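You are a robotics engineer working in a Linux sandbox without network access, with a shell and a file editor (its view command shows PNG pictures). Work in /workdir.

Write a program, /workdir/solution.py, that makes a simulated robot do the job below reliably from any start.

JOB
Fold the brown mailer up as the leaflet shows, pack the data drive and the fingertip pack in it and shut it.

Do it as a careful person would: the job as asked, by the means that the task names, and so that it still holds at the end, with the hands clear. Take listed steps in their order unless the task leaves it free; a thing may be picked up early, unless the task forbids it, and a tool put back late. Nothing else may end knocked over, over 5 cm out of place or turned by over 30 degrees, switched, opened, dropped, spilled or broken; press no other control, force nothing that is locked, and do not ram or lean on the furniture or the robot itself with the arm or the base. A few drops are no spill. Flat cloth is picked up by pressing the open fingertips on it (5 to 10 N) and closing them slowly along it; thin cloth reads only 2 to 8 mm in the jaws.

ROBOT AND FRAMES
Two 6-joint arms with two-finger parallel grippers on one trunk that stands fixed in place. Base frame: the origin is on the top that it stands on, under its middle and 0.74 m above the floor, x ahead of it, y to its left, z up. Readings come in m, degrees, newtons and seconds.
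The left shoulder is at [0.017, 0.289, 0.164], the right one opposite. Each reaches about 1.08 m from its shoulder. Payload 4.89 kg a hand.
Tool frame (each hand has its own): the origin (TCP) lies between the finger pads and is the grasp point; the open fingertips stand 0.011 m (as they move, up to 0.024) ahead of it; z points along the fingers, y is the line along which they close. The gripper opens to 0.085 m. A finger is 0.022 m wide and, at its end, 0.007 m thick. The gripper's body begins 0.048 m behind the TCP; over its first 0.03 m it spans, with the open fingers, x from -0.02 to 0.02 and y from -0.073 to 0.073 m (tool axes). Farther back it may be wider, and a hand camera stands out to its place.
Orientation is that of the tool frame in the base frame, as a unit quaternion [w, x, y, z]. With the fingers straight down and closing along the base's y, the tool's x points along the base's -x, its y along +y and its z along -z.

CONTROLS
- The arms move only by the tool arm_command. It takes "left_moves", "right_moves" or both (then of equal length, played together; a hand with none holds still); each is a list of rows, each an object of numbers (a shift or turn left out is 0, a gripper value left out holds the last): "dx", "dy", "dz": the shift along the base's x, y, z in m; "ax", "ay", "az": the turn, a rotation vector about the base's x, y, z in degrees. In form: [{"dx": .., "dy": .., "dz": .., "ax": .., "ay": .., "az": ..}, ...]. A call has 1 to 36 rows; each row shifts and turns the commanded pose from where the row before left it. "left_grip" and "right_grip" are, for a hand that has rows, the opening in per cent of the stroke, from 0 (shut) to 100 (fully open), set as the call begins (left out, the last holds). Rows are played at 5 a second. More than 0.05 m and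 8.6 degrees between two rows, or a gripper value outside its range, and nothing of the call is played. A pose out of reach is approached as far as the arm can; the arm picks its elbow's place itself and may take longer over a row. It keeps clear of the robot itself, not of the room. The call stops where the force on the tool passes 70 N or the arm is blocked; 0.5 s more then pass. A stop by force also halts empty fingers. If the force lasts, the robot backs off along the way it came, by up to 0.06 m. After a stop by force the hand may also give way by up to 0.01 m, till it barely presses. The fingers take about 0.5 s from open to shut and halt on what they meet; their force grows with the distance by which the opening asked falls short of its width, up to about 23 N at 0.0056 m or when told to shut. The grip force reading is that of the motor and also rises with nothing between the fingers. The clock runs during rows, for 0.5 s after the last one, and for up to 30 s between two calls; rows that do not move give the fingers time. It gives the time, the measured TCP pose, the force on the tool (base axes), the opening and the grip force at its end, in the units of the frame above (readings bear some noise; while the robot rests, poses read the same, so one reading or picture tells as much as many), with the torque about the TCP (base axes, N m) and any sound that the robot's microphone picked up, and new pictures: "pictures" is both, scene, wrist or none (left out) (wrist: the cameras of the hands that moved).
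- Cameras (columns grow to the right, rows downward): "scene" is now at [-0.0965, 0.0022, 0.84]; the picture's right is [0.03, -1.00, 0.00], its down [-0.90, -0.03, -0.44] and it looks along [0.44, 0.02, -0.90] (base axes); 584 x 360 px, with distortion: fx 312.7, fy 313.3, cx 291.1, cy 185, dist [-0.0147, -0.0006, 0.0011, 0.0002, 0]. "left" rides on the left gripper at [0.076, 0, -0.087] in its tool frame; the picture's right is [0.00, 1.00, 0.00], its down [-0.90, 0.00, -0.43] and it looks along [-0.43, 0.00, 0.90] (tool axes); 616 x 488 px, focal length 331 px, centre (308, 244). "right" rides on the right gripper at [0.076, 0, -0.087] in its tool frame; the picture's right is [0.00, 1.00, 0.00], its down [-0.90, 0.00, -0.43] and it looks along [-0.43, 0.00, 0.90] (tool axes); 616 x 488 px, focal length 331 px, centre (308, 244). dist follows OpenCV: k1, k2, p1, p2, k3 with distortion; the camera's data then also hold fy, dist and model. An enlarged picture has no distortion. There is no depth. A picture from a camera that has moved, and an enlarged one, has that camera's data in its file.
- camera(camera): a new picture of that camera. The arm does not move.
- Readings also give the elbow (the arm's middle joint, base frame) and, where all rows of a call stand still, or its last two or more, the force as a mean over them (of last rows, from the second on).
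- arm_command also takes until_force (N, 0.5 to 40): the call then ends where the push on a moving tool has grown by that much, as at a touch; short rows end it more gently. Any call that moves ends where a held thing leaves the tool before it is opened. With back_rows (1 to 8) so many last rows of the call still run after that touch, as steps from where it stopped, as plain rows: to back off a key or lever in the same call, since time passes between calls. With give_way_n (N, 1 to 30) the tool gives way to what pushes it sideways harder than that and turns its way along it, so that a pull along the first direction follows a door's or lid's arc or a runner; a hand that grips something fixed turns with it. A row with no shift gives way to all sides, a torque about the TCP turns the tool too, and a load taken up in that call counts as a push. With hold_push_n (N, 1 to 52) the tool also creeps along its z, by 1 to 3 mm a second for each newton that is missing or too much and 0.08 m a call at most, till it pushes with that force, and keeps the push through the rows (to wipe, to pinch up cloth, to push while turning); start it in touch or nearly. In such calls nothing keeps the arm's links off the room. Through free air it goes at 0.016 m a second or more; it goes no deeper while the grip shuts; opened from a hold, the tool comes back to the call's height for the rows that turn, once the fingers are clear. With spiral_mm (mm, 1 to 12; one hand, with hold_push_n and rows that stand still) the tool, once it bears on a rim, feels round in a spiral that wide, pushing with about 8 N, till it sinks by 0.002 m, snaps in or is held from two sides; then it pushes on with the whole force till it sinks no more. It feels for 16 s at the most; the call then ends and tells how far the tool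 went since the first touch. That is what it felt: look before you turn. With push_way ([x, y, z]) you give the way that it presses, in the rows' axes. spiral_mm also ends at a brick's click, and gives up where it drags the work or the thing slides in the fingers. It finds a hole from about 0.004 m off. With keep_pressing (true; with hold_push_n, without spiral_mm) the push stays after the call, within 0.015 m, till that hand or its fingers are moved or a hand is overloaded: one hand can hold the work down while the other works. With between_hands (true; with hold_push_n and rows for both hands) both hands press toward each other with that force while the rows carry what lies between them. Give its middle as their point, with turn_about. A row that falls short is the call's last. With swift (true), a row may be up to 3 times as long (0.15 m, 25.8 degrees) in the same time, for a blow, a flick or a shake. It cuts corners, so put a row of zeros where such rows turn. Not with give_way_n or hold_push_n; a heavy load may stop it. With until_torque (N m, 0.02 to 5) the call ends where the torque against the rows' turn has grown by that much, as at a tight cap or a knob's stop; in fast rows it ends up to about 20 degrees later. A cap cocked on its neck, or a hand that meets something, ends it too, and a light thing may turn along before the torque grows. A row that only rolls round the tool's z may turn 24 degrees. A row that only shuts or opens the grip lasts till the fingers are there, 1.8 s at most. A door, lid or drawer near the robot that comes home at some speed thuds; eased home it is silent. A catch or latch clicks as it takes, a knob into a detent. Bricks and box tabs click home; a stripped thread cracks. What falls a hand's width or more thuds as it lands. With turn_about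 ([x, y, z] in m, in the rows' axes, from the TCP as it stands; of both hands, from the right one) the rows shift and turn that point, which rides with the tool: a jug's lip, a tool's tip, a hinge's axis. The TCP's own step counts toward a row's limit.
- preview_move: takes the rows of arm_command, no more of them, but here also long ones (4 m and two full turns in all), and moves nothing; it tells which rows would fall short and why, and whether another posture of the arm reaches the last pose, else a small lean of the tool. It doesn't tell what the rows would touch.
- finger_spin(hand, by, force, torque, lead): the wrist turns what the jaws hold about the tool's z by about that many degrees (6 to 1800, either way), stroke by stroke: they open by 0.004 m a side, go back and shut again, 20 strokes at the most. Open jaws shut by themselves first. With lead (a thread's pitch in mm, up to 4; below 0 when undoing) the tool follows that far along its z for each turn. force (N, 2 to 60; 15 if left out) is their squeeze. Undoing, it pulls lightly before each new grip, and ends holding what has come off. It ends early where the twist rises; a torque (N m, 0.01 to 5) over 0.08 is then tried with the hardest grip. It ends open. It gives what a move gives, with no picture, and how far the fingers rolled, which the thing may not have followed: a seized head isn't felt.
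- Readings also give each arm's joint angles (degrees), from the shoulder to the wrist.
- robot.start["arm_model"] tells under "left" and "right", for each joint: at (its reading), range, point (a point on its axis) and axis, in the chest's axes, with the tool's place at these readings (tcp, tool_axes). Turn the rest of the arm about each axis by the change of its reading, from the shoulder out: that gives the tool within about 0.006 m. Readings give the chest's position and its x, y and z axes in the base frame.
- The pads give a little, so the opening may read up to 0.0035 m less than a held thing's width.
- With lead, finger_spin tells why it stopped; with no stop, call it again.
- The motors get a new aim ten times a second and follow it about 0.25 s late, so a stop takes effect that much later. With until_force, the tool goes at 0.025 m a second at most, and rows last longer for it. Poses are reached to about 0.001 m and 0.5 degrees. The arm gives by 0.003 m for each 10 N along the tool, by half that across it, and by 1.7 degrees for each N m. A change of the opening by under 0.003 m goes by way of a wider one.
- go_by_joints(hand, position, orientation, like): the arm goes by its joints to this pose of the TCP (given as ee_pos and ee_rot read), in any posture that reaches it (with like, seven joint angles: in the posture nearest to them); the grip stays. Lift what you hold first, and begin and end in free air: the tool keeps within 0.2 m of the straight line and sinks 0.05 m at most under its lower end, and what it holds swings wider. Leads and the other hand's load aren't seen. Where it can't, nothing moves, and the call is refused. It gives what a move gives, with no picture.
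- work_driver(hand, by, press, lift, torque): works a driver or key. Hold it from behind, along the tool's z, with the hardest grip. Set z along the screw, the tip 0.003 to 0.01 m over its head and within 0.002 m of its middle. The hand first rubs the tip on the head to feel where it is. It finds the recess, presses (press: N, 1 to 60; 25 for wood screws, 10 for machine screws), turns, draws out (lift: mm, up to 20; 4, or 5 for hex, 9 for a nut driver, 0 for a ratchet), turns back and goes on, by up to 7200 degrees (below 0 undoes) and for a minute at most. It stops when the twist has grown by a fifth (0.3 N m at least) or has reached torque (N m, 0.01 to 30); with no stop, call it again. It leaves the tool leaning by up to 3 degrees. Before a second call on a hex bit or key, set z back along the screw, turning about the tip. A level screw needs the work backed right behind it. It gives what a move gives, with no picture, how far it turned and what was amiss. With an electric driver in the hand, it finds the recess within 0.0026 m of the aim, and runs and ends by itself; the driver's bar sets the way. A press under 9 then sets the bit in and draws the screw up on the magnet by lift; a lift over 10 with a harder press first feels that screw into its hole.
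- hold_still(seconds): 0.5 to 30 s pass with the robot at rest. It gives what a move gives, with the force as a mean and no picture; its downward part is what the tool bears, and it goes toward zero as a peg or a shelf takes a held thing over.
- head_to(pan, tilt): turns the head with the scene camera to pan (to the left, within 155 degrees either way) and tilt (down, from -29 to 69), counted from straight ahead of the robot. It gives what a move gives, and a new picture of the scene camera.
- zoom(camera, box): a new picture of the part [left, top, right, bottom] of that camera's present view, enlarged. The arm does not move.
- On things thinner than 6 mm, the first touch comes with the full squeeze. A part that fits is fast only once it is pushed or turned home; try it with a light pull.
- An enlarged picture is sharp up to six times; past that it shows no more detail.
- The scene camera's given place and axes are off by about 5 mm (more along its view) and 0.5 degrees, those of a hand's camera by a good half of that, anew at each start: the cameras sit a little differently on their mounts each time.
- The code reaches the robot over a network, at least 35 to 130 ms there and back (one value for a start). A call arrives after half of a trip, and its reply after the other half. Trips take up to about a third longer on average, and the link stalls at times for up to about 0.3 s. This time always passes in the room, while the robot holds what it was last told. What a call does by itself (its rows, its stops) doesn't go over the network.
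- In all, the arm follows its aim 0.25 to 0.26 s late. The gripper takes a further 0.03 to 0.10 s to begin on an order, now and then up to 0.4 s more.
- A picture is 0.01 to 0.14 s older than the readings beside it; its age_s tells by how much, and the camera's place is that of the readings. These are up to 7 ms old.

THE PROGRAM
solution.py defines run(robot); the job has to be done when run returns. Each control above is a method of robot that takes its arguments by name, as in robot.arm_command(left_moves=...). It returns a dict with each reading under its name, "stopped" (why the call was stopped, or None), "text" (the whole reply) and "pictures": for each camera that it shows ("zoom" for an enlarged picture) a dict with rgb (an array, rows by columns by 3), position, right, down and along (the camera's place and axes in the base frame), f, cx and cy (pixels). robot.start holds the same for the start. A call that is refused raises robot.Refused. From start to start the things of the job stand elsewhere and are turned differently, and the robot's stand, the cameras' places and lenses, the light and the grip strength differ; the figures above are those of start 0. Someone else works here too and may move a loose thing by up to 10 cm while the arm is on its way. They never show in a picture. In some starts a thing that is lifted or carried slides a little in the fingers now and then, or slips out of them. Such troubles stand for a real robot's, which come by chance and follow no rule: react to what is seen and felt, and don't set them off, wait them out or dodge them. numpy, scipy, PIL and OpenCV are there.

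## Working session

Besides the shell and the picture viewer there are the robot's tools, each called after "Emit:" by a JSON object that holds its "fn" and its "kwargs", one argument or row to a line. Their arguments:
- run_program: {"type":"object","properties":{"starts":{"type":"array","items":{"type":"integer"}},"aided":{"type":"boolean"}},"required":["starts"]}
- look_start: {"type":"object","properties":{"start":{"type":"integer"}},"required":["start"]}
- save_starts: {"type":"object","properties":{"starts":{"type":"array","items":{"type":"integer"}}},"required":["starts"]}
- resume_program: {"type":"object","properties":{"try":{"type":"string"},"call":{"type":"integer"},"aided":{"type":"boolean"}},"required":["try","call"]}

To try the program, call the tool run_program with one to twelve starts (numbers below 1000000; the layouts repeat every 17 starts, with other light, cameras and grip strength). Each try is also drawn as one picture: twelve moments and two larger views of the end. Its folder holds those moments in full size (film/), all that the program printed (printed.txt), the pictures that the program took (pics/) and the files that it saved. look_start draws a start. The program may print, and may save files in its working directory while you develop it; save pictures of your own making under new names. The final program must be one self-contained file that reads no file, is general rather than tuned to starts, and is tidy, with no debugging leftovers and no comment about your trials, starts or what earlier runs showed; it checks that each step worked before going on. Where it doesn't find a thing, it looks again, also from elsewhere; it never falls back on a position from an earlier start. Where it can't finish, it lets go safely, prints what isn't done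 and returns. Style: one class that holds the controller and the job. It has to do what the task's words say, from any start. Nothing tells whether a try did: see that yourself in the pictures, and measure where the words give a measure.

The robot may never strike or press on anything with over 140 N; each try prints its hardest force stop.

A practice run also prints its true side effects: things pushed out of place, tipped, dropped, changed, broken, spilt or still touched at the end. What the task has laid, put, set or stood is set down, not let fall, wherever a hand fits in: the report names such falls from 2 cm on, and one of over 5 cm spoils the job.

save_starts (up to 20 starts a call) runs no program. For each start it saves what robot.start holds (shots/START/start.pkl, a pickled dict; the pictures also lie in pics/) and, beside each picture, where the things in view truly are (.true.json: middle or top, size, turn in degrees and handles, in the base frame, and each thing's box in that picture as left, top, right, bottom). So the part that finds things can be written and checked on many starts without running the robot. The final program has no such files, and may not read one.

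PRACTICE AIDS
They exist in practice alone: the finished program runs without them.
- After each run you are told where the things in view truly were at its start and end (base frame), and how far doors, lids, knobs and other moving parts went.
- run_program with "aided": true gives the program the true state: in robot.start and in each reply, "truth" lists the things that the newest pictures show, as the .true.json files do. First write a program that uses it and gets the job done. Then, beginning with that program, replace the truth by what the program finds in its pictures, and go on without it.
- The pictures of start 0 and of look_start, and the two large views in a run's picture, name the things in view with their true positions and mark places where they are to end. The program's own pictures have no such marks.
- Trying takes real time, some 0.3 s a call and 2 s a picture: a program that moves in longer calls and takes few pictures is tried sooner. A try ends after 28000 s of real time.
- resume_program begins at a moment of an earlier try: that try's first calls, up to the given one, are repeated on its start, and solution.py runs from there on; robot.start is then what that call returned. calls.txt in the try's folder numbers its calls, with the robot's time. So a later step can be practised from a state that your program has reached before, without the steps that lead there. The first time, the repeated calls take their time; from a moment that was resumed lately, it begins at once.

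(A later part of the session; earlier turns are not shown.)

View /workdir/runs/050_start141/film.png

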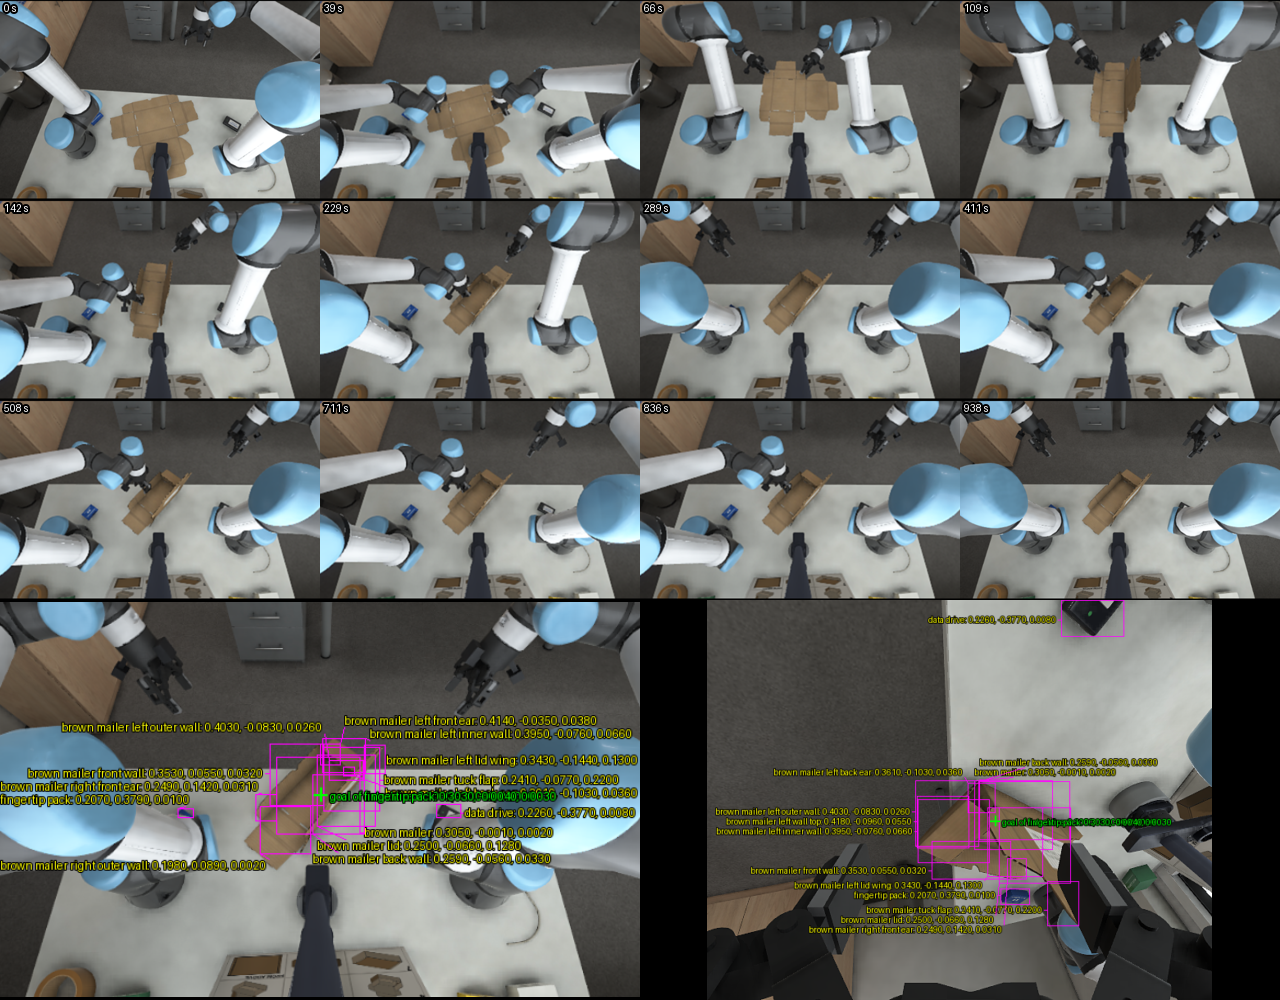

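```bash
cd /workdir; cat src/10_head.py src/40_poses.py
```

```text
"""Fold a roll-end mailer from its flat blank, pack two things in it and shut it.

Lengths are in mm and angles in degrees; metres appear only at the robot's interface.
The box frame has its origin under the middle of the mailer's floor, u toward the front wall,
v to the left and z up. A side of the box, and a hand, is +1 for left and -1 for right;
an end is +1 for the front wall and -1 for the back wall, which carries the lid.
A pose is a pair (position of the TCP, rotation).
"""
import itertools

import cv2
import numpy as np
from scipy.optimize import least_squares
from scipy.spatial.transform import Rotation as Rot

LEFT, RIGHT = 1, -1
FRONT, BACK = 1, -1
HAND = {LEFT: 'left', RIGHT: 'right'}
UP = np.array([0., 0., 1.])
DOWN = Rot.from_quat([0, 1, 0, 0])

# The blank: thickness, and where its creases lie.
CARD = 3.0
END_CREASE, SIDE_CREASE, EAR_CREASE, WING_CREASE = 66.5, 108.0, 105.2, 97.2
WALL, LID, TUCK, WALL_TOP = 63.2, 130.6, 57.0, 6.7
EAR_END = 167.2

# The opening of the jaws that puts one finger on the tuck flap and the other over the lid.
LID_GAP = 42

# How far the room's wall, which the elbows could reach, lies behind the table's front edge.
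ROOM_DEPTH = 740

# The things to pack: length, width and height inside any bevel, their colour, and their width in the jaws.
ITEMS = {'data drive': ((85., 49., 15.), 'dark', 52.), 'fingertip pack': ((75., 48., 20.), 'blue', 48.)}


# ---------------------------------------------------------------- geometry

def vec(*values):
    return np.array(values, float)


def cs(angle):
    return np.cos(np.radians(angle)), np.sin(np.radians(angle))


def wrap(angle, period=360):
    return (angle + period / 2) % period - period / 2


def rx(angle):
    return Rot.from_rotvec([np.radians(angle), 0, 0])


def ry(angle):
    return Rot.from_rotvec([0, np.radians(angle), 0])


def rz(angle):
    return Rot.from_rotvec([0, 0, np.radians(angle)])


def span(start, end, step=7.5):
    """Even steps from start (left out) to end."""
    return np.linspace(start, end, int(abs(end - start) / step) + 2)[1:]


def near(place, other, distance, angle):
    return np.linalg.norm(place[:2] - other[:2]) < distance and abs(place[2] - other[2]) < angle


def sliding(place, goal, distance=7.5, angle=2.25):
    """Places (x, y, yaw) in small steps from place (left out) to goal."""
    count = np.ceil(np.linalg.norm(goal[:2] - place[:2]) / distance + abs(goal[2] - place[2]) / angle)
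    return list(np.linspace(place, goal, int(count) + 1)[1:])


def rectangle(u0, u1, v0, v1):
    return [(u0, v0), (u1, v0), (u1, v1), (u0, v1)]


def blank_panels():
    """Each panel of the flat blank: its parent, a point on its crease, the crease's axis, its outline."""
    lid, tuck = -END_CREASE - WALL, -END_CREASE - WALL - LID
    top = SIDE_CREASE + WALL
    inner = top + WALL_TOP
    panels = {
        'floor': (None, (0, 0), (0, 0), rectangle(-END_CREASE, END_CREASE, -SIDE_CREASE, SIDE_CREASE)),
        ('wall', FRONT): ('floor', (END_CREASE, 0), (0, -1), rectangle(END_CREASE, 129, -EAR_CREASE, EAR_CREASE)),
        ('wall', BACK): ('floor', (-END_CREASE, 0), (0, 1), rectangle(lid, -END_CREASE, -EAR_CREASE, EAR_CREASE)),
        'lid': (('wall', BACK), (lid, 0), (0, 1), rectangle(tuck, lid, -WING_CREASE, WING_CREASE)),
        'tuck': ('lid', (tuck, 0), (0, 1), [(tuck, -91.3), (tuck, 91.3), (-300, 91.3), (-312, 85), (tuck - TUCK, 72),
                                            (tuck - TUCK, -72), (-312, -85), (-300, -91.3)]),
    }
    for s in (LEFT, RIGHT):
        def add(name, parent, crease, outline):
            panels[name] = (parent, (0, s * crease), (s, 0), [(u, s * v) for u, v in outline])
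        for e in (FRONT, BACK):
            add(('ear', e, s), ('wall', e), EAR_CREASE, [(e * u, v) for u, v in (
                (69.5, EAR_CREASE), (127.5, EAR_CREASE), (125.5, 142.5), (112, EAR_END), (69.5, EAR_END))])
        add(('outer', s), 'floor', SIDE_CREASE, rectangle(-68, 68, SIDE_CREASE, top))
        add(('top', s), ('outer', s), top, rectangle(-64, 64, top, inner))
        add(('inner', s), ('top', s), inner, [(-63.5, inner), (63.5, inner), (61, 240.5), (-61, 240.5)])
        add(('wing', s), 'lid', WING_CREASE, [(-132.5, WING_CREASE), (-141, 117), (-160, 135), (-188, 151),
                                              (-233.5, 151), (-253, WING_CREASE)])
    return panels


def side_angles(side, outer, top, inner):
    return {('outer', side): outer, ('top', side): top, ('inner', side): inner}


def side_doubts(side):
    """A side wall is locked, sprung open after rolling, sprung back after raising, or flat."""
    return [side_angles(side, *angles) for angles in ((90, 88, 92), (51, 32, 68), (51, 20, 30), (48, 0, 0), (0, 0, 0))]


PANELS = blank_panels()
FORMED = {('wall', FRONT): 90, ('wall', BACK): 90, **side_angles(LEFT, 90, 90, 90), **side_angles(RIGHT, 90, 90, 90)}
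WALL_DOUBTS = [[{('wall', end): angle} for angle in (0, 15, 30, 45, 60, 72, 82)] for end in (BACK, FRONT)]
LID_DOUBTS = [[{'lid': lid, 'tuck': tuck} for lid, tuck in (
    (0, 0), (3, 58), (20, 60), (30, 60), (38, 60), (45, 60), (52, 60), (72, 100), (80, 96), (89, 91))]]


def mailer_plates(place, fold):
    """The mailer at place (x, y, yaw) with its creases at the angles in fold.

    A plate is (rotation matrix, offset, outline, thickness).
    """
    plates = {}
    for name, (parent, point, axis, outline) in PANELS.items():
        if parent is None:
            turn, offset = rz(place[2]).as_matrix(), vec(place[0], place[1], 0)
        else:
            crease = vec(*point, CARD / 2)
            bend = cv2.Rodrigues(vec(*axis, 0) * np.radians(fold.get(name, 0)))[0]
            turn, offset = plates[parent][:2]
            turn, offset = turn @ bend, offset + turn @ (crease - bend @ crease)
        plates[name] = (turn, offset, np.array(outline, float), CARD)
    return plates


def item_plates(name, place, z=0.):
    length, width, height = ITEMS[name][0]
    outline = np.array(rectangle(-length / 2, length / 2, -width / 2, width / 2))
    return {name: (rz(place[2]).as_matrix(), vec(place[0], place[1], z), outline, height)}


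def plate_corners(plate):
    turn, offset, outline, thickness = plate
    return np.vstack([np.c_[outline, np.full(len(outline), z)] for z in (0, thickness)]) @ turn.T + offset


def plate_distance(plate, points):
    """Distance of each point from a convex plate."""
    turn, offset, outline, thickness = plate
    local = (points - offset) @ turn
    edge = np.roll(outline, -1, 0) - outline
    arm = local[:, None, :2] - outline
    along = np.clip((arm * edge).sum(-1) / (edge * edge).sum(-1), 0, 1)
    aside = np.linalg.norm(arm - along[..., None] * edge, axis=-1).min(1)
    cross = edge[:, 0] * arm[..., 1] - edge[:, 1] * arm[..., 0]
    aside[(cross >= 0).all(1) | (cross <= 0).all(1)] = 0
    return np.hypot(aside, np.maximum(np.abs(local[:, 2] - thickness / 2) - thickness / 2, 0))


# ---------------------------------------------------------------- hand poses on the mailer (box frame)

def with_wall(pose, end, angle):
    """A pose given on the flat end wall, when that wall stands at angle."""
    return hinged(pose, vec(end * END_CREASE, 0, CARD / 2), ry(-end * angle))


def corner_finger(hand, side, room, z, lean):
    """A shut finger in the corner between an ear and a side flap, leant over the card so as not to ride up on it."""
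    end = -hand * side
    return touching((end * (75 + room), hand * (EAR_END + 11 + room), z), UP, leaning(hand, -10 * end, -lean))


def ear_pinch(end, side, angle, away=0):
    c, s = cs(58 if end == BACK else 40)
    pose = vec(end * (END_CREASE + 46), side * 154, CARD / 2), pointing((-c * end, -s * side, 0), (s * end, -c * side, 0))
    return with_wall(withdrawn(pose, away), end, angle)


def back_wall_push(side, angle, away=0):
    point, turn = with_wall((vec(-END_CREASE - 50, side * 40, -away), Rot.identity()), BACK, angle)
    c, s = cs(np.interp(angle, [68, 135], [58, 0]))
    return touching(point, turn.apply(-UP), rz(-side * 25) * pointing((s, 0, -c), (-1, 0, 0)))


def front_wall_pinch(hand, angle, away=0):
    pose = vec(END_CREASE + 46 + away, hand * 62, CARD / 2), pointing((-1, 0, 0), (0, hand, 0))
    return with_wall(pose, FRONT, angle)


def from_side(side, inward, forward=0):
    """Fingers tilted from straight down toward the box's middle; the wrist leans to the front."""
    (ci, si), (cf, sf) = cs(inward), cs(forward)
    return pointing((-sf, -side * si * cf, -ci * cf), (1, 0, 0))


def ear_push(end, side, angle, wall, away=0):
    if end == BACK:
        tool = from_side(side, np.interp(angle, [40, 130], [55, 15]), np.interp(angle, [15, 75], [0, 27]))
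    else:
        tool = from_side(side, np.interp(angle, [0, 100], [25, 20]), np.interp(angle, [90, 150], [0, -2]))
    c, s = cs(angle)
    normal = vec(0, side * s, -c)
    flat = vec(end * (END_CREASE + 32), side * (EAR_CREASE + 42 * c), CARD / 2 + 42 * s) + normal * (CARD / 2 + away)
    point, turn = with_wall((flat, Rot.identity()), end, wall)
    return touching(point, turn.apply(normal), tool)


def side_wall_push(side, angle, away=0):
    c, s = cs(angle)
    normal = vec(0, side * s, -c)
    point = vec(30, side * (SIDE_CREASE + 40 * c), CARD / 2 + 40 * s) + normal * (CARD / 2 + away)
    return touching(point, normal, from_side(side, np.interp(angle, [0, 60], [100, 90])))


def side_roll(side, bend, gap):
    """Open fingertips astride the upright outer wall and the inner wall, which is bent over by bend."""
    def way(angle):
        return vec(*cs(angle))
    crease = vec(SIDE_CREASE, CARD / 2 + WALL)
    outer = crease + CARD / 2 * way(0)
    inner = crease + WALL_TOP * way(90 + bend / 2) + CARD / 2 * way(bend)
    depth = min((gap - np.linalg.norm(inner - outer)) / (2 * cs(bend / 2)[0]), 52) if bend < 170 else 48
    v, z = (outer - depth * way(90) + inner + depth * way(90 + bend)) / 2
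    tool = from_side(side, 90 - bend / 2, np.interp(bend, [40, 130], [0, 20]))
    return with_tip_at((np.interp(bend, [40, 130], [15, 0]), side * v, z), tool, gap)


def side_squeeze(side, gap, tilt=0):
    """Fingertips low down astride the rolled wall, the outer finger against its outside."""
    return with_tip_at((0, side * (SIDE_CREASE + CARD / 2 - gap / 2), 14), from_side(side, tilt, 20), gap)


def tuck_pinch(hand, depth=66, lid=0, tuck=0):
    """A pinch from above on the tuck flap of the upright lid, carried along by the two creases."""
    pose = with_tip_at((-END_CREASE, hand * 55, CARD / 2 + WALL + LID + TUCK - depth), pointing(-UP, (0, hand, 0)))
    pose = hinged(pose, vec(-END_CREASE, 0, CARD / 2 + WALL + LID), ry(tuck))
    return hinged(pose, vec(-END_CREASE, 0, CARD / 2 + WALL), ry(lid))


def wing_push(side, angle, away=0):
    c, s = cs(angle)
    normal = vec(-c, side * s, 0)
    point = vec(-END_CREASE + 42 * s, side * (WING_CREASE + 42 * c), 145) + normal * (CARD / 2 + away)
    return touching(point, normal, leaning(side, np.interp(angle, [15, 115], [0, 34]), np.interp(angle, [30, 130], [0, 15])))


def tipped(angle):
    """The upward direction tipped toward the front wall."""
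    c, s = cs(angle)
    return vec(s, 0, c)


def tuck_push(hand, lid, tuck, away=0):
    """The front finger on the outside of the tuck flap, where it both bends the flap and brings the lid down."""
    tool = pointing(-tipped(np.interp(lid, [6, 33, 55], [0, 26, 32])), (0, hand, 0))
    normal = tipped(lid + tuck - 90)
    point = vec(-67, 0, CARD / 2 + WALL) + LID * tipped(lid) + 32 * tipped(lid + tuck) + normal * (CARD / 2 + away)
    front = np.sign(tool.apply((0, 1, 0))[0])
    tip = tool.apply([(0, front * (LID_GAP / 2 + thick), tip_reach(LID_GAP)) for thick in (0, 7)])
    return point - tip.mean(0) - normal * ((tip - tip.mean(0)) @ normal).min(), tool


def lid_press(hand, lid):
    """The rear finger of the same hand on top of the lid, while the front one swings clear of the flap."""
    tool = pointing(-tipped(np.interp(lid, [73, 81, 91], [32, 4, -6])), (0, hand, 0))
    rear = -np.sign(tool.apply((0, 1, 0))[0])
    point = vec(-66, 0, CARD / 2 + WALL) + np.interp(lid, [73, 81], [92, 100]) * tipped(lid) + CARD / 2 * tipped(lid - 90)
    return point - tool.apply((0, rear * LID_GAP / 2, tip_reach(LID_GAP))), tool


def item_grasp(place, z, lean, spin, offset, skew=0):
    """Jaws across a thing at place (x, y, yaw), wrist leant along its length, lowest fingertip corner at z."""
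    point = vec(*place[:2], z) + rz(place[2]).apply((offset, 0, 0))
    return touching(point, UP, rz(place[2] + skew) * ry(lean) * rz(spin) * DOWN, 50)


def to_base(place, pose):
    turn = rz(place[2])
    return vec(*place[:2], 0) + turn.apply(pose[0]), turn * pose[1]


def to_box(place, pose):
    turn = rz(-place[2])
    return turn.apply(pose[0] - vec(*place[:2], 0)), turn * pose[1]
```

```bash
cd /workdir; sed -n 1,330p src/60_job.py
```

```text
    # ------------------------------------------------------------ moving the things

    def grasps(self, start, into_box):
        """Ways to grasp a thing at start, the safest first, each with the room (mm) that the arm has to keep.

        The grasp leans along the thing's length, alike at both ends of the way so that the thing is set down flat.
        Only on the way to a spot on the table may the jaws come at it askew, and turn it as they shut.
        """
        if into_box:
            leans = (25, 0), (20, 0), (30, 0), (15, 0), (35, -8), (40, -16), (40, 0), (45, -24)
            rounds = (8, 0), (0, 0)
        else:
            leans = (25, 0), (10, 0), (35, 0), (45, 0), (55, 0), (35, 18), (48, 18)
            rounds = [*itertools.product((8, 0), (0, 12, -12, 24, -24)), (0, 32), (0, -32)]
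        own = LEFT if start[1] > 0 else RIGHT
        for (room, skew), hand, (lean, offset), spin, flip in itertools.product(
                rounds, (own, -own), leans, (180, 0), (0, 180)):
            grasp = lean, spin, offset, skew
            pick = item_grasp(start + vec(0, 0, flip), 2, *grasp)
            if arm_model(hand, pick, 85)[0] and not any(alike(pick, tried) for tried in self.tried_grasps):
                yield room, dict(hand=hand, flip=flip, grasp=grasp, pick=pick)

    def plan_transfer(self, name, goals, height, mailer=None):
        """A way to take a thing at this height to one of the places in goals: on the table, or in the given mailer."""
        start, width = self.items[name], ITEMS[name][2]
        surface = CARD if mailer else 0
        plates = self.obstacles(mailer, besides=name)
        body = rods(*[(vec(-35, y, 10), vec(35, y, 10), 12, 4) for y in (-16, 16)])
        for room, plan in self.grasps(start, into_box=bool(mailer)):
            hand, pick, grasp = plan['hand'], plan['pick'], plan['grasp'][:3]
            held = item_grasp(vec(0, 0, 0), 2, *grasp)
            load = np.c_[held[1].inv().apply(body[:, :3] - held[0]), body[:, 3]]
            for x, y, z in ((430, 320, 260), (540, 450, 330), (380, 600, 330), (600, 200, 400)):
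                aside = vec(x, -hand * y, z), parked(-hand)[1]
                around = self.spheres(-hand, aside), plates, self.edge
                if (path_clearance(hand, column(pick, (85, 40, 0)), 85, *around) < room
                        or not route(hand, parked(hand), shifted(pick, 0, 0, 70), 85, *around)):
                    continue
                for goal in goals:
                    put = item_grasp(goal, surface + 2, *grasp)
                    if path_clearance(hand, column(put, (85, 50, 25, 0)), width + 8, *around) < room / 2:
                        continue
                    carry = route(hand, shifted(pick, 0, 0, height), shifted(put, 0, 0, height - surface),
                                  width, *around, load)
                    if carry and all(pose[0][0] < max(self.edge - 15, pick[0][0]) for pose in carry):
                        return dict(plan, aside=aside, height=height, carry=carry, put=put, goal=goal)
        return None

    def close_on(self, name, plan):
        """Take a last look at a thing from just above it, feel the way down round it, and shut the jaws."""
        hand, planned = plan['hand'], self.items[name]

        def grasp(z):
            yaw = planned[2] + wrap(self.items[name][2] - planned[2], 180) + plan['flip']
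            return item_grasp(vec(*self.items[name][:2], yaw), z, *plan['grasp'])

        self.tried_grasps.append(plan['pick'])
        self.travel(-hand, plan['aside'])
        self.travel(hand, grasp(72), gap=85)
        there = self.spot_item(name, [self.view(HAND[hand]), self.zoom_on(planned)], planned, 0.45)
        moved = self.items[name] - planned
        if not there or np.linalg.norm(moved[:2]) > 20 or abs(wrap(moved[2], 180)) > 12:
            raise RuntimeError(f'the {name} is not where it was')
        self.play({hand: [grasp(z) for z in (72, 50, 25)]})
        if self.play({hand: line(self.aim[hand], grasp(2), 5)}, until_force=8):
            self.play({hand: column(self.aim[hand], (20, 40))})
            raise RuntimeError(f'a finger meets something on the way down to the {name}')
        for gap in (ITEMS[name][2] + 16, ITEMS[name][2] + 5):
            self.play({hand: column(grasp(2), (0, 0))}, gap)
        self.grip(hand, 0, rest=1)

    def transfer(self, name, plan):
        """Carry a thing along a plan. If the way is barred, it is taken back and set down where it lay."""
        hand, width = plan['hand'], ITEMS[name][2]

        def check_hold():
            if not self.holds(hand, width):
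                raise RuntimeError(f'the {name} is not in the jaws')

        def lower(pose):
            self.play({hand: line(self.aim[hand], shifted(pose, 0, 0, -3), 10)}, until_force=5, carrying=True)
            return self.aim[hand][0][2] - pose[0][2]

        self.close_on(name, plan)
        pick = self.aim[hand]
        lift = column(pick, span(0, plan['height'], 15))
        try:
            for path in (lift, plan['carry']):
                check_hold()
                self.play({hand: path}, carrying=True)
            check_hold()
            if lower(plan['put']) > 28:
                raise RuntimeError(f'the {name} caught on something on its way down')
            self.items[name] = plan['goal']
        except RuntimeError:
            if self.holds(hand, width):
                way = [pick, *lift, *plan['carry'], plan['put']]
                self.play({hand: way[nearest_on(way, self.aim[hand])[0]:0:-1] + lift[:1]}, carrying=True)
                lower(pick)
            raise
        finally:
            self.grip(hand, min(max(self.opening(hand), width) + 10, 85))
            rise = max(plan['height'] + 28 - self.aim[hand][0][2], 35)
            self.play({hand: column(self.aim[hand], span(0, rise, 15))})

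    def relocate(self, name):
        """Set a thing down at a spot that is clear of the blank's sweep and easy to pick from."""
        side = LEFT if self.items[name][1] > 0 else RIGHT
        spots = [vec(x, side * y, yaw)
                 for y in (405, 370) for x in (min(self.edge - 62, 300), 265) for yaw in (0, -side * 25)]
        others = [place for other, place in self.items.items() if other != name]
        spots = [spot for spot in spots if all(np.linalg.norm(spot[:2] - place[:2]) > 100 for place in others)]
        plan = spots and self.plan_transfer(name, spots, 20)
        if not plan:
            raise RuntimeError(f'no hand can take the {name} where it lies')
        self.transfer(name, plan)
        self.park(plan['hand'])
        self.park(-plan['hand'])
        self.find_item(name)

    def plan_packing(self, name, place, fold):
        """The way into the free half of the box that stands at place."""
        sides = [LEFT, RIGHT] if self.items[name][1] > 0 else [RIGHT, LEFT]
        for _, v in self.packed.values():
            sides = [-np.sign(v)]
        goals = [place + rz(place[2]).apply((-4, side * 35, 0)) for side in sides]
        return self.plan_transfer(name, goals, 85, mailer_plates(place, fold))

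    def look_inside(self, name):
        """Tell whether a thing lies in the box."""
        hand = max(HAND, key=lambda hand: np.linalg.norm(self.aim[hand][0] - parked(hand)[0]) - self.aim[hand][0][2])
        self.park(-hand)
        self.travel(hand, overview(hand, self.place[0] + 120, hand * self.place[1] + 20, 22, 0), gap=85)
        found = inside_box(self.view(HAND[hand]), self.place, name)
        self.park(hand)
        if found is not None:
            self.packed[name] = found
        return found is not None

    def pack(self, name, again):
        self.square_up()
        if again:
            if self.look_inside(name):
                return
            self.find_item(name)
        plan = self.plan_packing(name, self.place, self.fold)
        if not plan:
            self.relocate(name)
            plan = self.plan_packing(name, self.place, self.fold)
        if not plan:
            raise RuntimeError(f'no way is found to take the {name} into the box')
        self.transfer(name, plan)
        if not self.look_inside(name):
            raise RuntimeError(f'the {name} is not seen in the box')

    # ------------------------------------------------------------ the flat blank and its end walls

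    def corner_fingers(self, side, place, room, heights):
        """A finger of each hand at opposite corners of the blank, in the base frame.

        It is lower where the card sags over the table's edge, and leans more where it is near its own shoulder.
        """
        goals = {}
        for hand in HAND:
            corner = to_base(place, (vec(-hand * side * 76, hand * 180, 0), DOWN))[0]
            sag = np.clip((corner[0] - self.edge - 20) / 4, 0, 5)
            least = np.interp(np.hypot(corner[0] - 60, corner[1] - 420 * hand), [170, 270], [30, 10])
            for lean in np.arange(least, 38, 2):
                goals[hand] = to_base(place, corner_finger(hand, side, room, heights[hand] - sag, lean))
                if clearance(hand, goals[hand], 0, MAST[-1:], [], self.edge) > 0:
                    break
        return goals

    def plan_turn(self):
        """Which side's ears to hang over the table's edge, the blank's places on its way there, and the things in the way.

        A blank that lies near a shoulder is slid toward the middle before it is turned.
        """
        plans = []
        for side, offset, slide in itertools.product((LEFT, RIGHT), (90, 60, 30, 0), (0, 0.6, 1)):
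            goal = vec(self.edge - 63, -side * offset, -90 * side)
            if not all(arm_model(-end * side, to_base(goal, ear_pinch(end, side, angle, away)), 30)[0]
                       for end in (FRONT, BACK) for angle, away in ((0, 60), (30, 70), (45, 0), (90, 0), (135, 0))):
                continue
            between = self.place + slide * vec(self.edge - 110 - self.place[0], -self.place[1], 0)
            places = sliding(self.place, between) + sliding(between, goal)
            room, gaps = 20, dict.fromkeys(self.items, 25)
            for place in [self.place] + places[::-4]:
                fingers = self.corner_fingers(side, place, 6, dict.fromkeys(HAND, 5))
                for hand in HAND:
                    room = min(room, clearance(hand, fingers[hand], 0, self.spheres(-hand, fingers[-hand]), [], self.edge))
                plates = mailer_plates(place, {}).values()
                for name, lies in self.items.items():
                    rim = rz(lies[2]).apply(ring(*ITEMS[name][0][:2], 2)) + vec(*lies[:2], 0)
                    gaps[name] = min(gaps[name], *(plate_distance(plate, rim).min() for plate in plates))
            in_way = [name for name, gap in gaps.items() if gap < 4]
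            score = (room + 20 * min(room, 0) + sum(gaps.values()) / 4 - 25 * len(in_way) - 15 * slide
                     - abs(goal[2] - self.place[2]) / 8)
            plans.append((score, side, places, in_way))
        return max(plans, key=lambda plan: plan[0])[1:]

    def turn_blank(self):
        """Slide the blank, caged between two fingers, until the ears of one side hang over the table's edge."""
        side, places, in_way = self.plan_turn()
        self.first_side, goal = side, places[-1]
        if near(self.place, goal, 10, 4):
            return goal
        for name in ITEMS:
            if name in in_way or not self.plan_packing(name, self.packing_place(), FORMED):
                self.find_item(name)
                self.relocate(name)
                self.check_place(HAND)

        def fingers_to(room, z, **options):
            self.reach_both(self.corner_fingers(side, self.place, room, dict.fromkeys(HAND, z)), **options)

        self.swing_both(self.corner_fingers(side, self.place, 12, dict.fromkeys(HAND, 80)), gap=0)
        self.check_place(HAND)
        fingers_to(12, 6)
        fingers_to(12, -2, step=3, rest=1)
        fingers_to(1.5, -0.3, step=3, rest=1)
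        heights = dict.fromkeys(HAND, -0.3)
        for stretch in np.array_split(places, len(places) // 8 + 1):
            steps = [self.corner_fingers(side, place, 1.5, heights) for place in stretch]
            self.play({hand: [step[hand] for step in steps] for hand in HAND})
            self.place = stretch[-1]
            for hand in HAND:
                position, push = self.measured(hand)[0], self.force(hand)[2]
                if position[0] < self.edge:
                    above = position[2] - self.aim[hand][0][2] + heights[hand] + 0.3
                    change = max(push - 2, 0) / 2.7 if push > 1.5 else -above
                    heights[hand] = np.clip(heights[hand] + 0.7 * change, -2.5, 1.5)
        fingers_to(6, 4)
        fingers_to(10, 120)
        return goal

    def fold_end_walls(self, again):
        """Pinch an ear of each end wall and fold the wall far over, so that it springs back to upright."""
        self.look(HAND, WALL_DOUBTS if again else ())
        flat = not any(self.fold.get(('wall', end)) for end in (FRONT, BACK))
        goal = self.turn_blank() if flat else self.place
        side = self.first_side
        hands = {BACK: side, FRONT: -side}
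        self.swing_both({hand: to_base(self.place, (vec(end * 150, side * 200, 180), pointing((0, -0.4 * side, -1), (end, 0, 0))))
                         for end, hand in hands.items()})
        self.look()
        if not near(self.place, goal, 14, 5):
            raise RuntimeError('the blank is not at the edge of the table')
        angles = {end: self.fold.get(('wall', end), 0) for end in hands}

        def pinches(least, away):
            return {hand: to_base(self.place, ear_pinch(end, side, max(angles[end], least), away)) for end, hand in hands.items()}

        def fold(end, angle):
            self.sweep(hands[end], lambda a: ear_pinch(end, side, a), angles[end], angle, 6, rest=1)
            angles[end] = self.fold['wall', end] = angle
            self.check_pinch(hands[end])

        self.reach_both(pinches(30, 70), gap=30)
        self.reach_both(pinches(0, 60))
        self.reach_both(pinches(0, 0), step=15, rest=1)
        self.reach_both(pinches(0, 0), gap=0, rest=2)
        for hand in HAND:
            self.check_pinch(hand)
        self.check_place()
        for end, seconds, after in ((FRONT, 6, 40), (BACK, 5, 76)):
            fold(end, 135)
            self.wait(seconds)
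            fold(end, after)
        self.carry(HAND, vec(self.edge - 73, np.clip(goal[1], -30, 30), -90 * side))
        self.let_go(side, 70)
        self.overfold_back_wall(side)
        fold(FRONT, 75)
        self.let_go(-side, 70)
        self.fold.update({('wall', FRONT): 80, ('wall', BACK): 82, 'lid': 0})
        self.look(doubts=WALL_DOUBTS)
        if self.fold['wall', FRONT] < 60 or self.fold['wall', BACK] < 70:
            raise RuntimeError('the end walls do not stand')

    def overfold_back_wall(self, hand):
        """The lid's weight pulls the back wall down, so it is pushed further over than a pinch can take it."""
        start = back_wall_push(hand, 68, 12)
        self.swing_to(hand, shifted(start, -30, hand * 150, 30), gap=0)
        self.reach(hand, start)
        self.sweep(hand, lambda a: back_wall_push(hand, a), 68, 158, 5, rest=1)
        self.wait(8)
        self.sweep(hand, lambda a: back_wall_push(hand, a), 158, 78, 5)
        self.shift(hand, -20, hand * 190, 60)

    # ------------------------------------------------------------ the side walls

    def packing_place(self):
        return vec(self.edge - 95, 0, 0)

    def hold_front_wall(self, hand):
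        angle = self.fold['wall', FRONT]
        self.shift(hand, 0, 0, 50)
        self.swing_to(hand, front_wall_pinch(hand, angle, 80), gap=60)
        self.check_place()
        self.pinch(hand, front_wall_pinch(hand, angle))
        self.sweep(hand, lambda a: front_wall_pinch(hand, a), angle, 89, 7.5, rest=1)
        self.fold['wall', FRONT] = 89
        self.check_place()

    def square_up(self):
        """Find the open box, and slide it back to its place if it has left it."""
        self.look(HAND)
        off = self.place - self.packing_place()
        if not -10 < off[0] < 28 or abs(off[1]) > 12 or abs(off[2]) > 5:
            hand = LEFT if off[1] > 0 else RIGHT
            self.hold_front_wall(hand)
            self.carry([hand], self.packing_place())
            self.let_go(hand)
            self.park(hand)
            self.look(HAND)

    def fold_ear(self, end, side):
        """Push an ear far over, so that it springs back to square."""
        wall, start = self.fold['wall', end], -20 if end == BACK else -5
        first = ear_push(end, side, start, wall, 8)
        outside = shifted(first, end * (22 if end == BACK else 6), 0, 0)
        self.swing_to(side, shifted(outside, 0, side * 80, 60), gap=0)
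        self.reach(side, outside)
        self.reach(side, first, step=10)
        self.sweep(side, lambda a: ear_push(end, side, a, wall), start, 153, 7, rest=1)
        self.wait(6)
        self.sweep(side, lambda a: ear_push(end, side, a, wall), 153, 65, 10)
        self.shift(side, 0, side * 50, 50)
        self.fold['ear', end, side] = 89
```

```bash
cd /workdir; sed -n 330,579p src/60_job.py
```

```text
    def right_back_wall(self, side):
        """Push the lid's wing forward, so that the back ear lies low enough for the side wall to roll over it."""
        def at(u, up=0):
            return touching((u, side * 122, 145 + up), (-1, 0, 0), leaning(side, 0, 10))

        self.swing_to(side, shifted(at(-110, 60), 0, side * 70, 0), gap=0)
        self.reach(side, at(-135, 40))
        self.reach(side, at(-130))
        self.reach(side, at(-56), step=12, rest=3)
        self.reach(side, at(-95), step=4)
        self.shift(side, 0, side * 80, 0)
        self.fold['wall', BACK] = 86

    def roll_side(self, side):
        """Raise the outer wall from below, then roll the inner wall over the ears between the closing fingers."""
        self.clicks = 0
        self.swing_to(side, (vec(30, side * 290, 60), from_side(side, 70)), gap=0)
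        self.reach(side, (vec(30, side * 285, -50), from_side(side, 100)))
        self.reach(side, side_wall_push(side, 0, 25))
        self.sweep(side, lambda a: side_wall_push(side, a), 0, 90, 6, rest=1)
        self.wait(3)
        self.shift(side, 0, 0, 15, count=2, gap=50)
        first, inward = (50, 4) if self.fold.get(('inner', side)) else (80, 0)
        self.reach(side, shifted(side_roll(side, 0, first), 0, -side * inward, 0), count=5, gap=first, rest=1)
        self.fold.update(side_angles(side, 90, 88, 92))
        for gap, start, end, bias in ((first, 0, 90, inward), (55, 90, 122, inward), (38, 122, 146, 0)):
            self.sweep(side, lambda bend: shifted(side_roll(side, bend, gap), 0, -side * bias, 0), start, end, 7,
                       gap=gap, rest=1)
            if self.opening(side) > gap + 5 or np.linalg.norm(self.force(side)) > 13:
                break
        else:
            self.squeeze_side(side)
        self.grip(side, min(self.opening(side) + 28, 85))
        self.withdraw(side, 90)

    def squeeze_side(self, side):
        """Bring the tabs over the floor into their slots. Where they stick, rocking the jaws eases them on."""
        for gap in (38, 28, 19):
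            self.reach(side, side_squeeze(side, gap), count=3, gap=gap, rest=1)
        self.reach(side, side_squeeze(side, max(self.opening(side) - 9, 10)), count=3, gap=0, rest=2)
        for _ in range(5):
            if self.opening(side) < 11:
                break
            gap = max(self.opening(side) - 6, 10)
            self.follow(side, [side_squeeze(side, gap, tilt) for tilt in (-3, -6, -3, 0, 3, 6, 6, 3, 0)], rest=1)
        self.reach(side, side_squeeze(side, max(self.opening(side), 10)), rest=1)
        self.grip(side, 8, rest=2)
        self.grip(side, 12)

    def seat_tabs(self, side):
        """Press on the wall's top until both tabs have clicked home; tell whether the wall stays locked."""
        for v in (103, 101, 105):
            top = touching((-15, side * v, 66), UP, from_side(side, 0, 15))
            self.reach(side, shifted(top, 0, 0, 14), gap=0)
            self.reach(side, shifted(top, 0, 0, -9), step=3, rest=3)
            self.reach(side, top, step=4)
            self.shift(side, 0, 0, 50)
            self.shift(side, 30, side * 60, 80)
            if not self.side_locked(side):
                return False
            if self.clicks >= 2:
                break
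        return True

    def side_locked(self, side):
        self.look(doubts=[side_doubts(side)])
        return self.fold['outer', side] > 80

    def close_side(self, side, again):
        """One hand holds the box by its front wall and turns this side to the table's edge; the other folds."""
        holder = -side
        if again or side != self.first_side:
            self.look(HAND, [side_doubts(side)] if again else ())
        self.hold_front_wall(holder)
        if self.fold['outer', side] < 80:
            self.carry([holder], vec(self.edge - 83, 0, -50 * side))
            self.look()
            for _ in range(3):
                for end in (BACK, FRONT):
                    if self.fold.get(('ear', end, side), 0) < 60:
                        self.fold_ear(end, side)
                self.look(HAND, [[{('ear', end, side): angle} for angle in (-15, 10, 35)] for end in (BACK, FRONT)])
                if min(self.fold['ear', end, side] for end in (BACK, FRONT)) > 60:
                    break
            else:
                raise RuntimeError('an ear is not folded in')
            if again or side == self.first_side:
                self.right_back_wall(side)
            self.roll_side(side)
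            if not (self.side_locked(side) and self.seat_tabs(side)):
                raise RuntimeError('the side wall springs open again')
            self.fold['wall', BACK] = 89
            self.park(side)
        self.carry([holder], vec(self.edge - 83, 30 * side, 0) if side == self.first_side else self.packing_place())
        self.let_go(holder)
        self.park(holder)

    # ------------------------------------------------------------ the lid

    def hold_tuck(self, hand, depth):
        pinch = tuck_pinch(hand, depth)
        self.swing_to(hand, withdrawn(pinch, depth + 30), gap=80)
        self.check_place()
        self.pinch(hand, pinch)
        self.check_place()

    def fold_wing(self, side):
        """One hand holds the lid by its tuck flap; the other folds the wing far over, so that it stays square."""
        self.square_up()
        self.hold_tuck(-side, 66)
        start = wing_push(side, -5, 12)
        self.swing_to(side, shifted(start, 30, side * 20, 110), gap=0)
        self.reach(side, shifted(start, 0, 0, 70))
        self.reach(side, start)
        self.sweep(side, lambda a: wing_push(side, a), -5, 160, 8, rest=1)
        self.wait(6)
        self.sweep(side, lambda a: wing_push(side, a), 160, 70, 12)
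        self.shift(side, 20, side * 20, 90)
        self.fold['wing', side] = 92
        self.park(side)
        self.let_go(-side, 90)
        self.park(-side)
        self.look(HAND, [[{('wing', side): angle} for angle in (0, 30, 55)]])
        if self.fold['wing', side] < 80:
            raise RuntimeError('the wing is not folded in')

    def crease_tuck(self, hand):
        """Fold the tuck flap only to square: its spring against the front wall is what holds the lid shut."""
        self.hold_tuck(hand, 38)
        self.sweep(hand, lambda a: tuck_pinch(hand, 38, min(a, 18), max(a - 18, 0.3 * a)), 0, 122, 6, rest=1)
        self.wait(4)
        self.sweep(hand, lambda a: tuck_pinch(hand, 38, 6 + (a - 56) / 4, a), 104, 56, 6)
        self.let_go(hand, 60)
        self.fold.update(lid=3, tuck=58)

    def find_lid(self, hands):
        self.look(hands, LID_DOUBTS, loose=('lid', 'tuck'))

    def shut_lid(self, again):
        """One hand steers the tuck flap in behind the front wall while the other backs the box."""
        self.fold.setdefault('tuck', 0)
        if again:
            if self.fold['lid'] < 68:
                self.fold.update(lid=self.fold['lid'] / 2, tuck=min(self.fold['tuck'], 62))
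            self.find_lid(HAND)
        if self.fold['lid'] < 12:
            self.square_up()
        pusher = LEFT if self.place[1] > 12 else RIGHT
        if self.fold['tuck'] < 40:
            self.crease_tuck(pusher)
            self.find_lid([-pusher])
            if self.fold['tuck'] < 40:
                raise RuntimeError('the tuck flap is not folded')
        if self.fold['lid'] < 68:
            self.tuck_in(pusher, -pusher)
        else:
            self.swing_to(pusher, shifted(lid_press(pusher, 81), 0, 0, 60), gap=LID_GAP)
            self.reach(pusher, lid_press(pusher, 81), step=5)
        self.sweep(pusher, lambda a: lid_press(pusher, a), 81, 91, 1.2, rest=1)
        self.wait(8)
        self.fold.update(lid=89, tuck=91)
        self.shift(pusher, 0, 0, 8, step=4)
        self.shift(pusher, 0, 0, 72)
        self.park(pusher)
        self.wait(5)
        self.find_lid(HAND)
        if self.fold['lid'] < 84:
            raise RuntimeError('the lid does not stay shut')

    def tuck_in(self, pusher, backer):
        """The front finger first bends the flap down, so that the rear one lies behind the lid and drives it.

        On a lid that already leans, that push would slide the box, so it waits for the backer.
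        """
        def bent(lid):
            return np.interp(lid, [55, 66, 73], [110, 115, 112])

        def push_on(low, high):
            stretch = [angles for angles in way if low < angles[0] <= high]
            if stretch:
                self.follow(pusher, [tuck_push(pusher, *angles) for angles in stretch], rest=1)
                self.fold.update(lid=stretch[-1][0] - 4, tuck=stretch[-1][1])

        first = lid, tuck = min(self.fold['lid'] + 1, 60), self.fold['tuck'] - 2
        way = [first] if lid < 18 or lid > 35 else list(np.linspace(first, (35, tuck + 35 - lid), 10))
        lid, tuck = way[-1]
        way += [(lid, angle) for angle in span(tuck, bent(lid), 5)] + [(a, bent(a)) for a in span(lid, 74, 1.5)]
        self.swing_to(pusher, shifted(tuck_push(pusher, *first, 40), 50, 0, 30), gap=LID_GAP)
        self.reach(pusher, tuck_push(pusher, *first, 25))
        self.check_place([backer])
        self.reach(pusher, tuck_push(pusher, *first))
        push_on(-90, 34)
        stop = touching((-68, backer * 25, 45), (-1, 0, 0), leaning(backer, -4, 14), 85)
        self.travel(backer, to_base(self.place, shifted(stop, -15, backer * 70, 190)), gap=85)
        self.reach(backer, shifted(stop, -12, backer * 15, 80))
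        self.reach(backer, shifted(stop, -12, 0, 0))
        self.reach(backer, stop, step=4)
        pressed = max(53, lid)
        push_on(34, pressed)
        lag = {hand: rz(-self.place[2]).apply(self.measured(hand)[0] - self.aim[hand][0])[0] for hand in HAND}
        self.place = self.place + vec(*cs(self.place[2]), 0) * (lag[backer] - lag[pusher] - 1.5)
        push_on(pressed, 75)
        self.sweep(pusher, lambda a: lid_press(pusher, a), 73.5, 81, 0.7, rest=1)
        self.fold.update(lid=80, tuck=96)
        self.reach(backer, shifted(stop, -12, 0, 0))
        self.reach(backer, shifted(stop, -12, backer * 40, 190))
        self.park(backer)

    # ------------------------------------------------------------ the whole job

    def steps(self):
        """What is to be done, the method that does it (told whether it is a repeat), and how often it may be tried."""
        return [
            ('finding the blank and the things', lambda again: self.survey(), 3),
            ('folding the front and back walls', self.fold_end_walls, 5),
            ('closing the first side wall', lambda again: self.close_side(self.first_side, again), 7),
            ('closing the second side wall', lambda again: self.close_side(-self.first_side, again), 7),
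            *[(f'packing the {name}', lambda again, name=name: self.pack(name, again), 6) for name in ITEMS],
            *[(f'folding the {HAND[side]} wing', lambda again, side=side: self.fold_wing(side), 4) for side in HAND],
            ('shutting the lid', self.shut_lid, 5),
        ]

    def attempt(self, title, step, tries):
        blocks = 0
        for number in range(tries):
            try:
                if number:
                    self.clear_hands()
                step(number > 0)
                return True
            except (RuntimeError, self.robot.Refused) as setback:
                print(f'While {title}: {setback}')
                blocks += 'blocked' in str(setback)
                if blocks > 1:
                    break
        return False

    def run(self):
        steps = self.steps()
        for number, (title, step, tries) in enumerate(steps):
            if not self.attempt(title, step, tries):
                self.attempt('letting go', lambda again: self.clear_hands(), 1)
                print('Not done:', ', '.join(title for title, _, _ in steps[number:]))
                return
        print('The mailer is folded, packed and shut.')


def run(robot):
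    MailerJob(robot).run()
```

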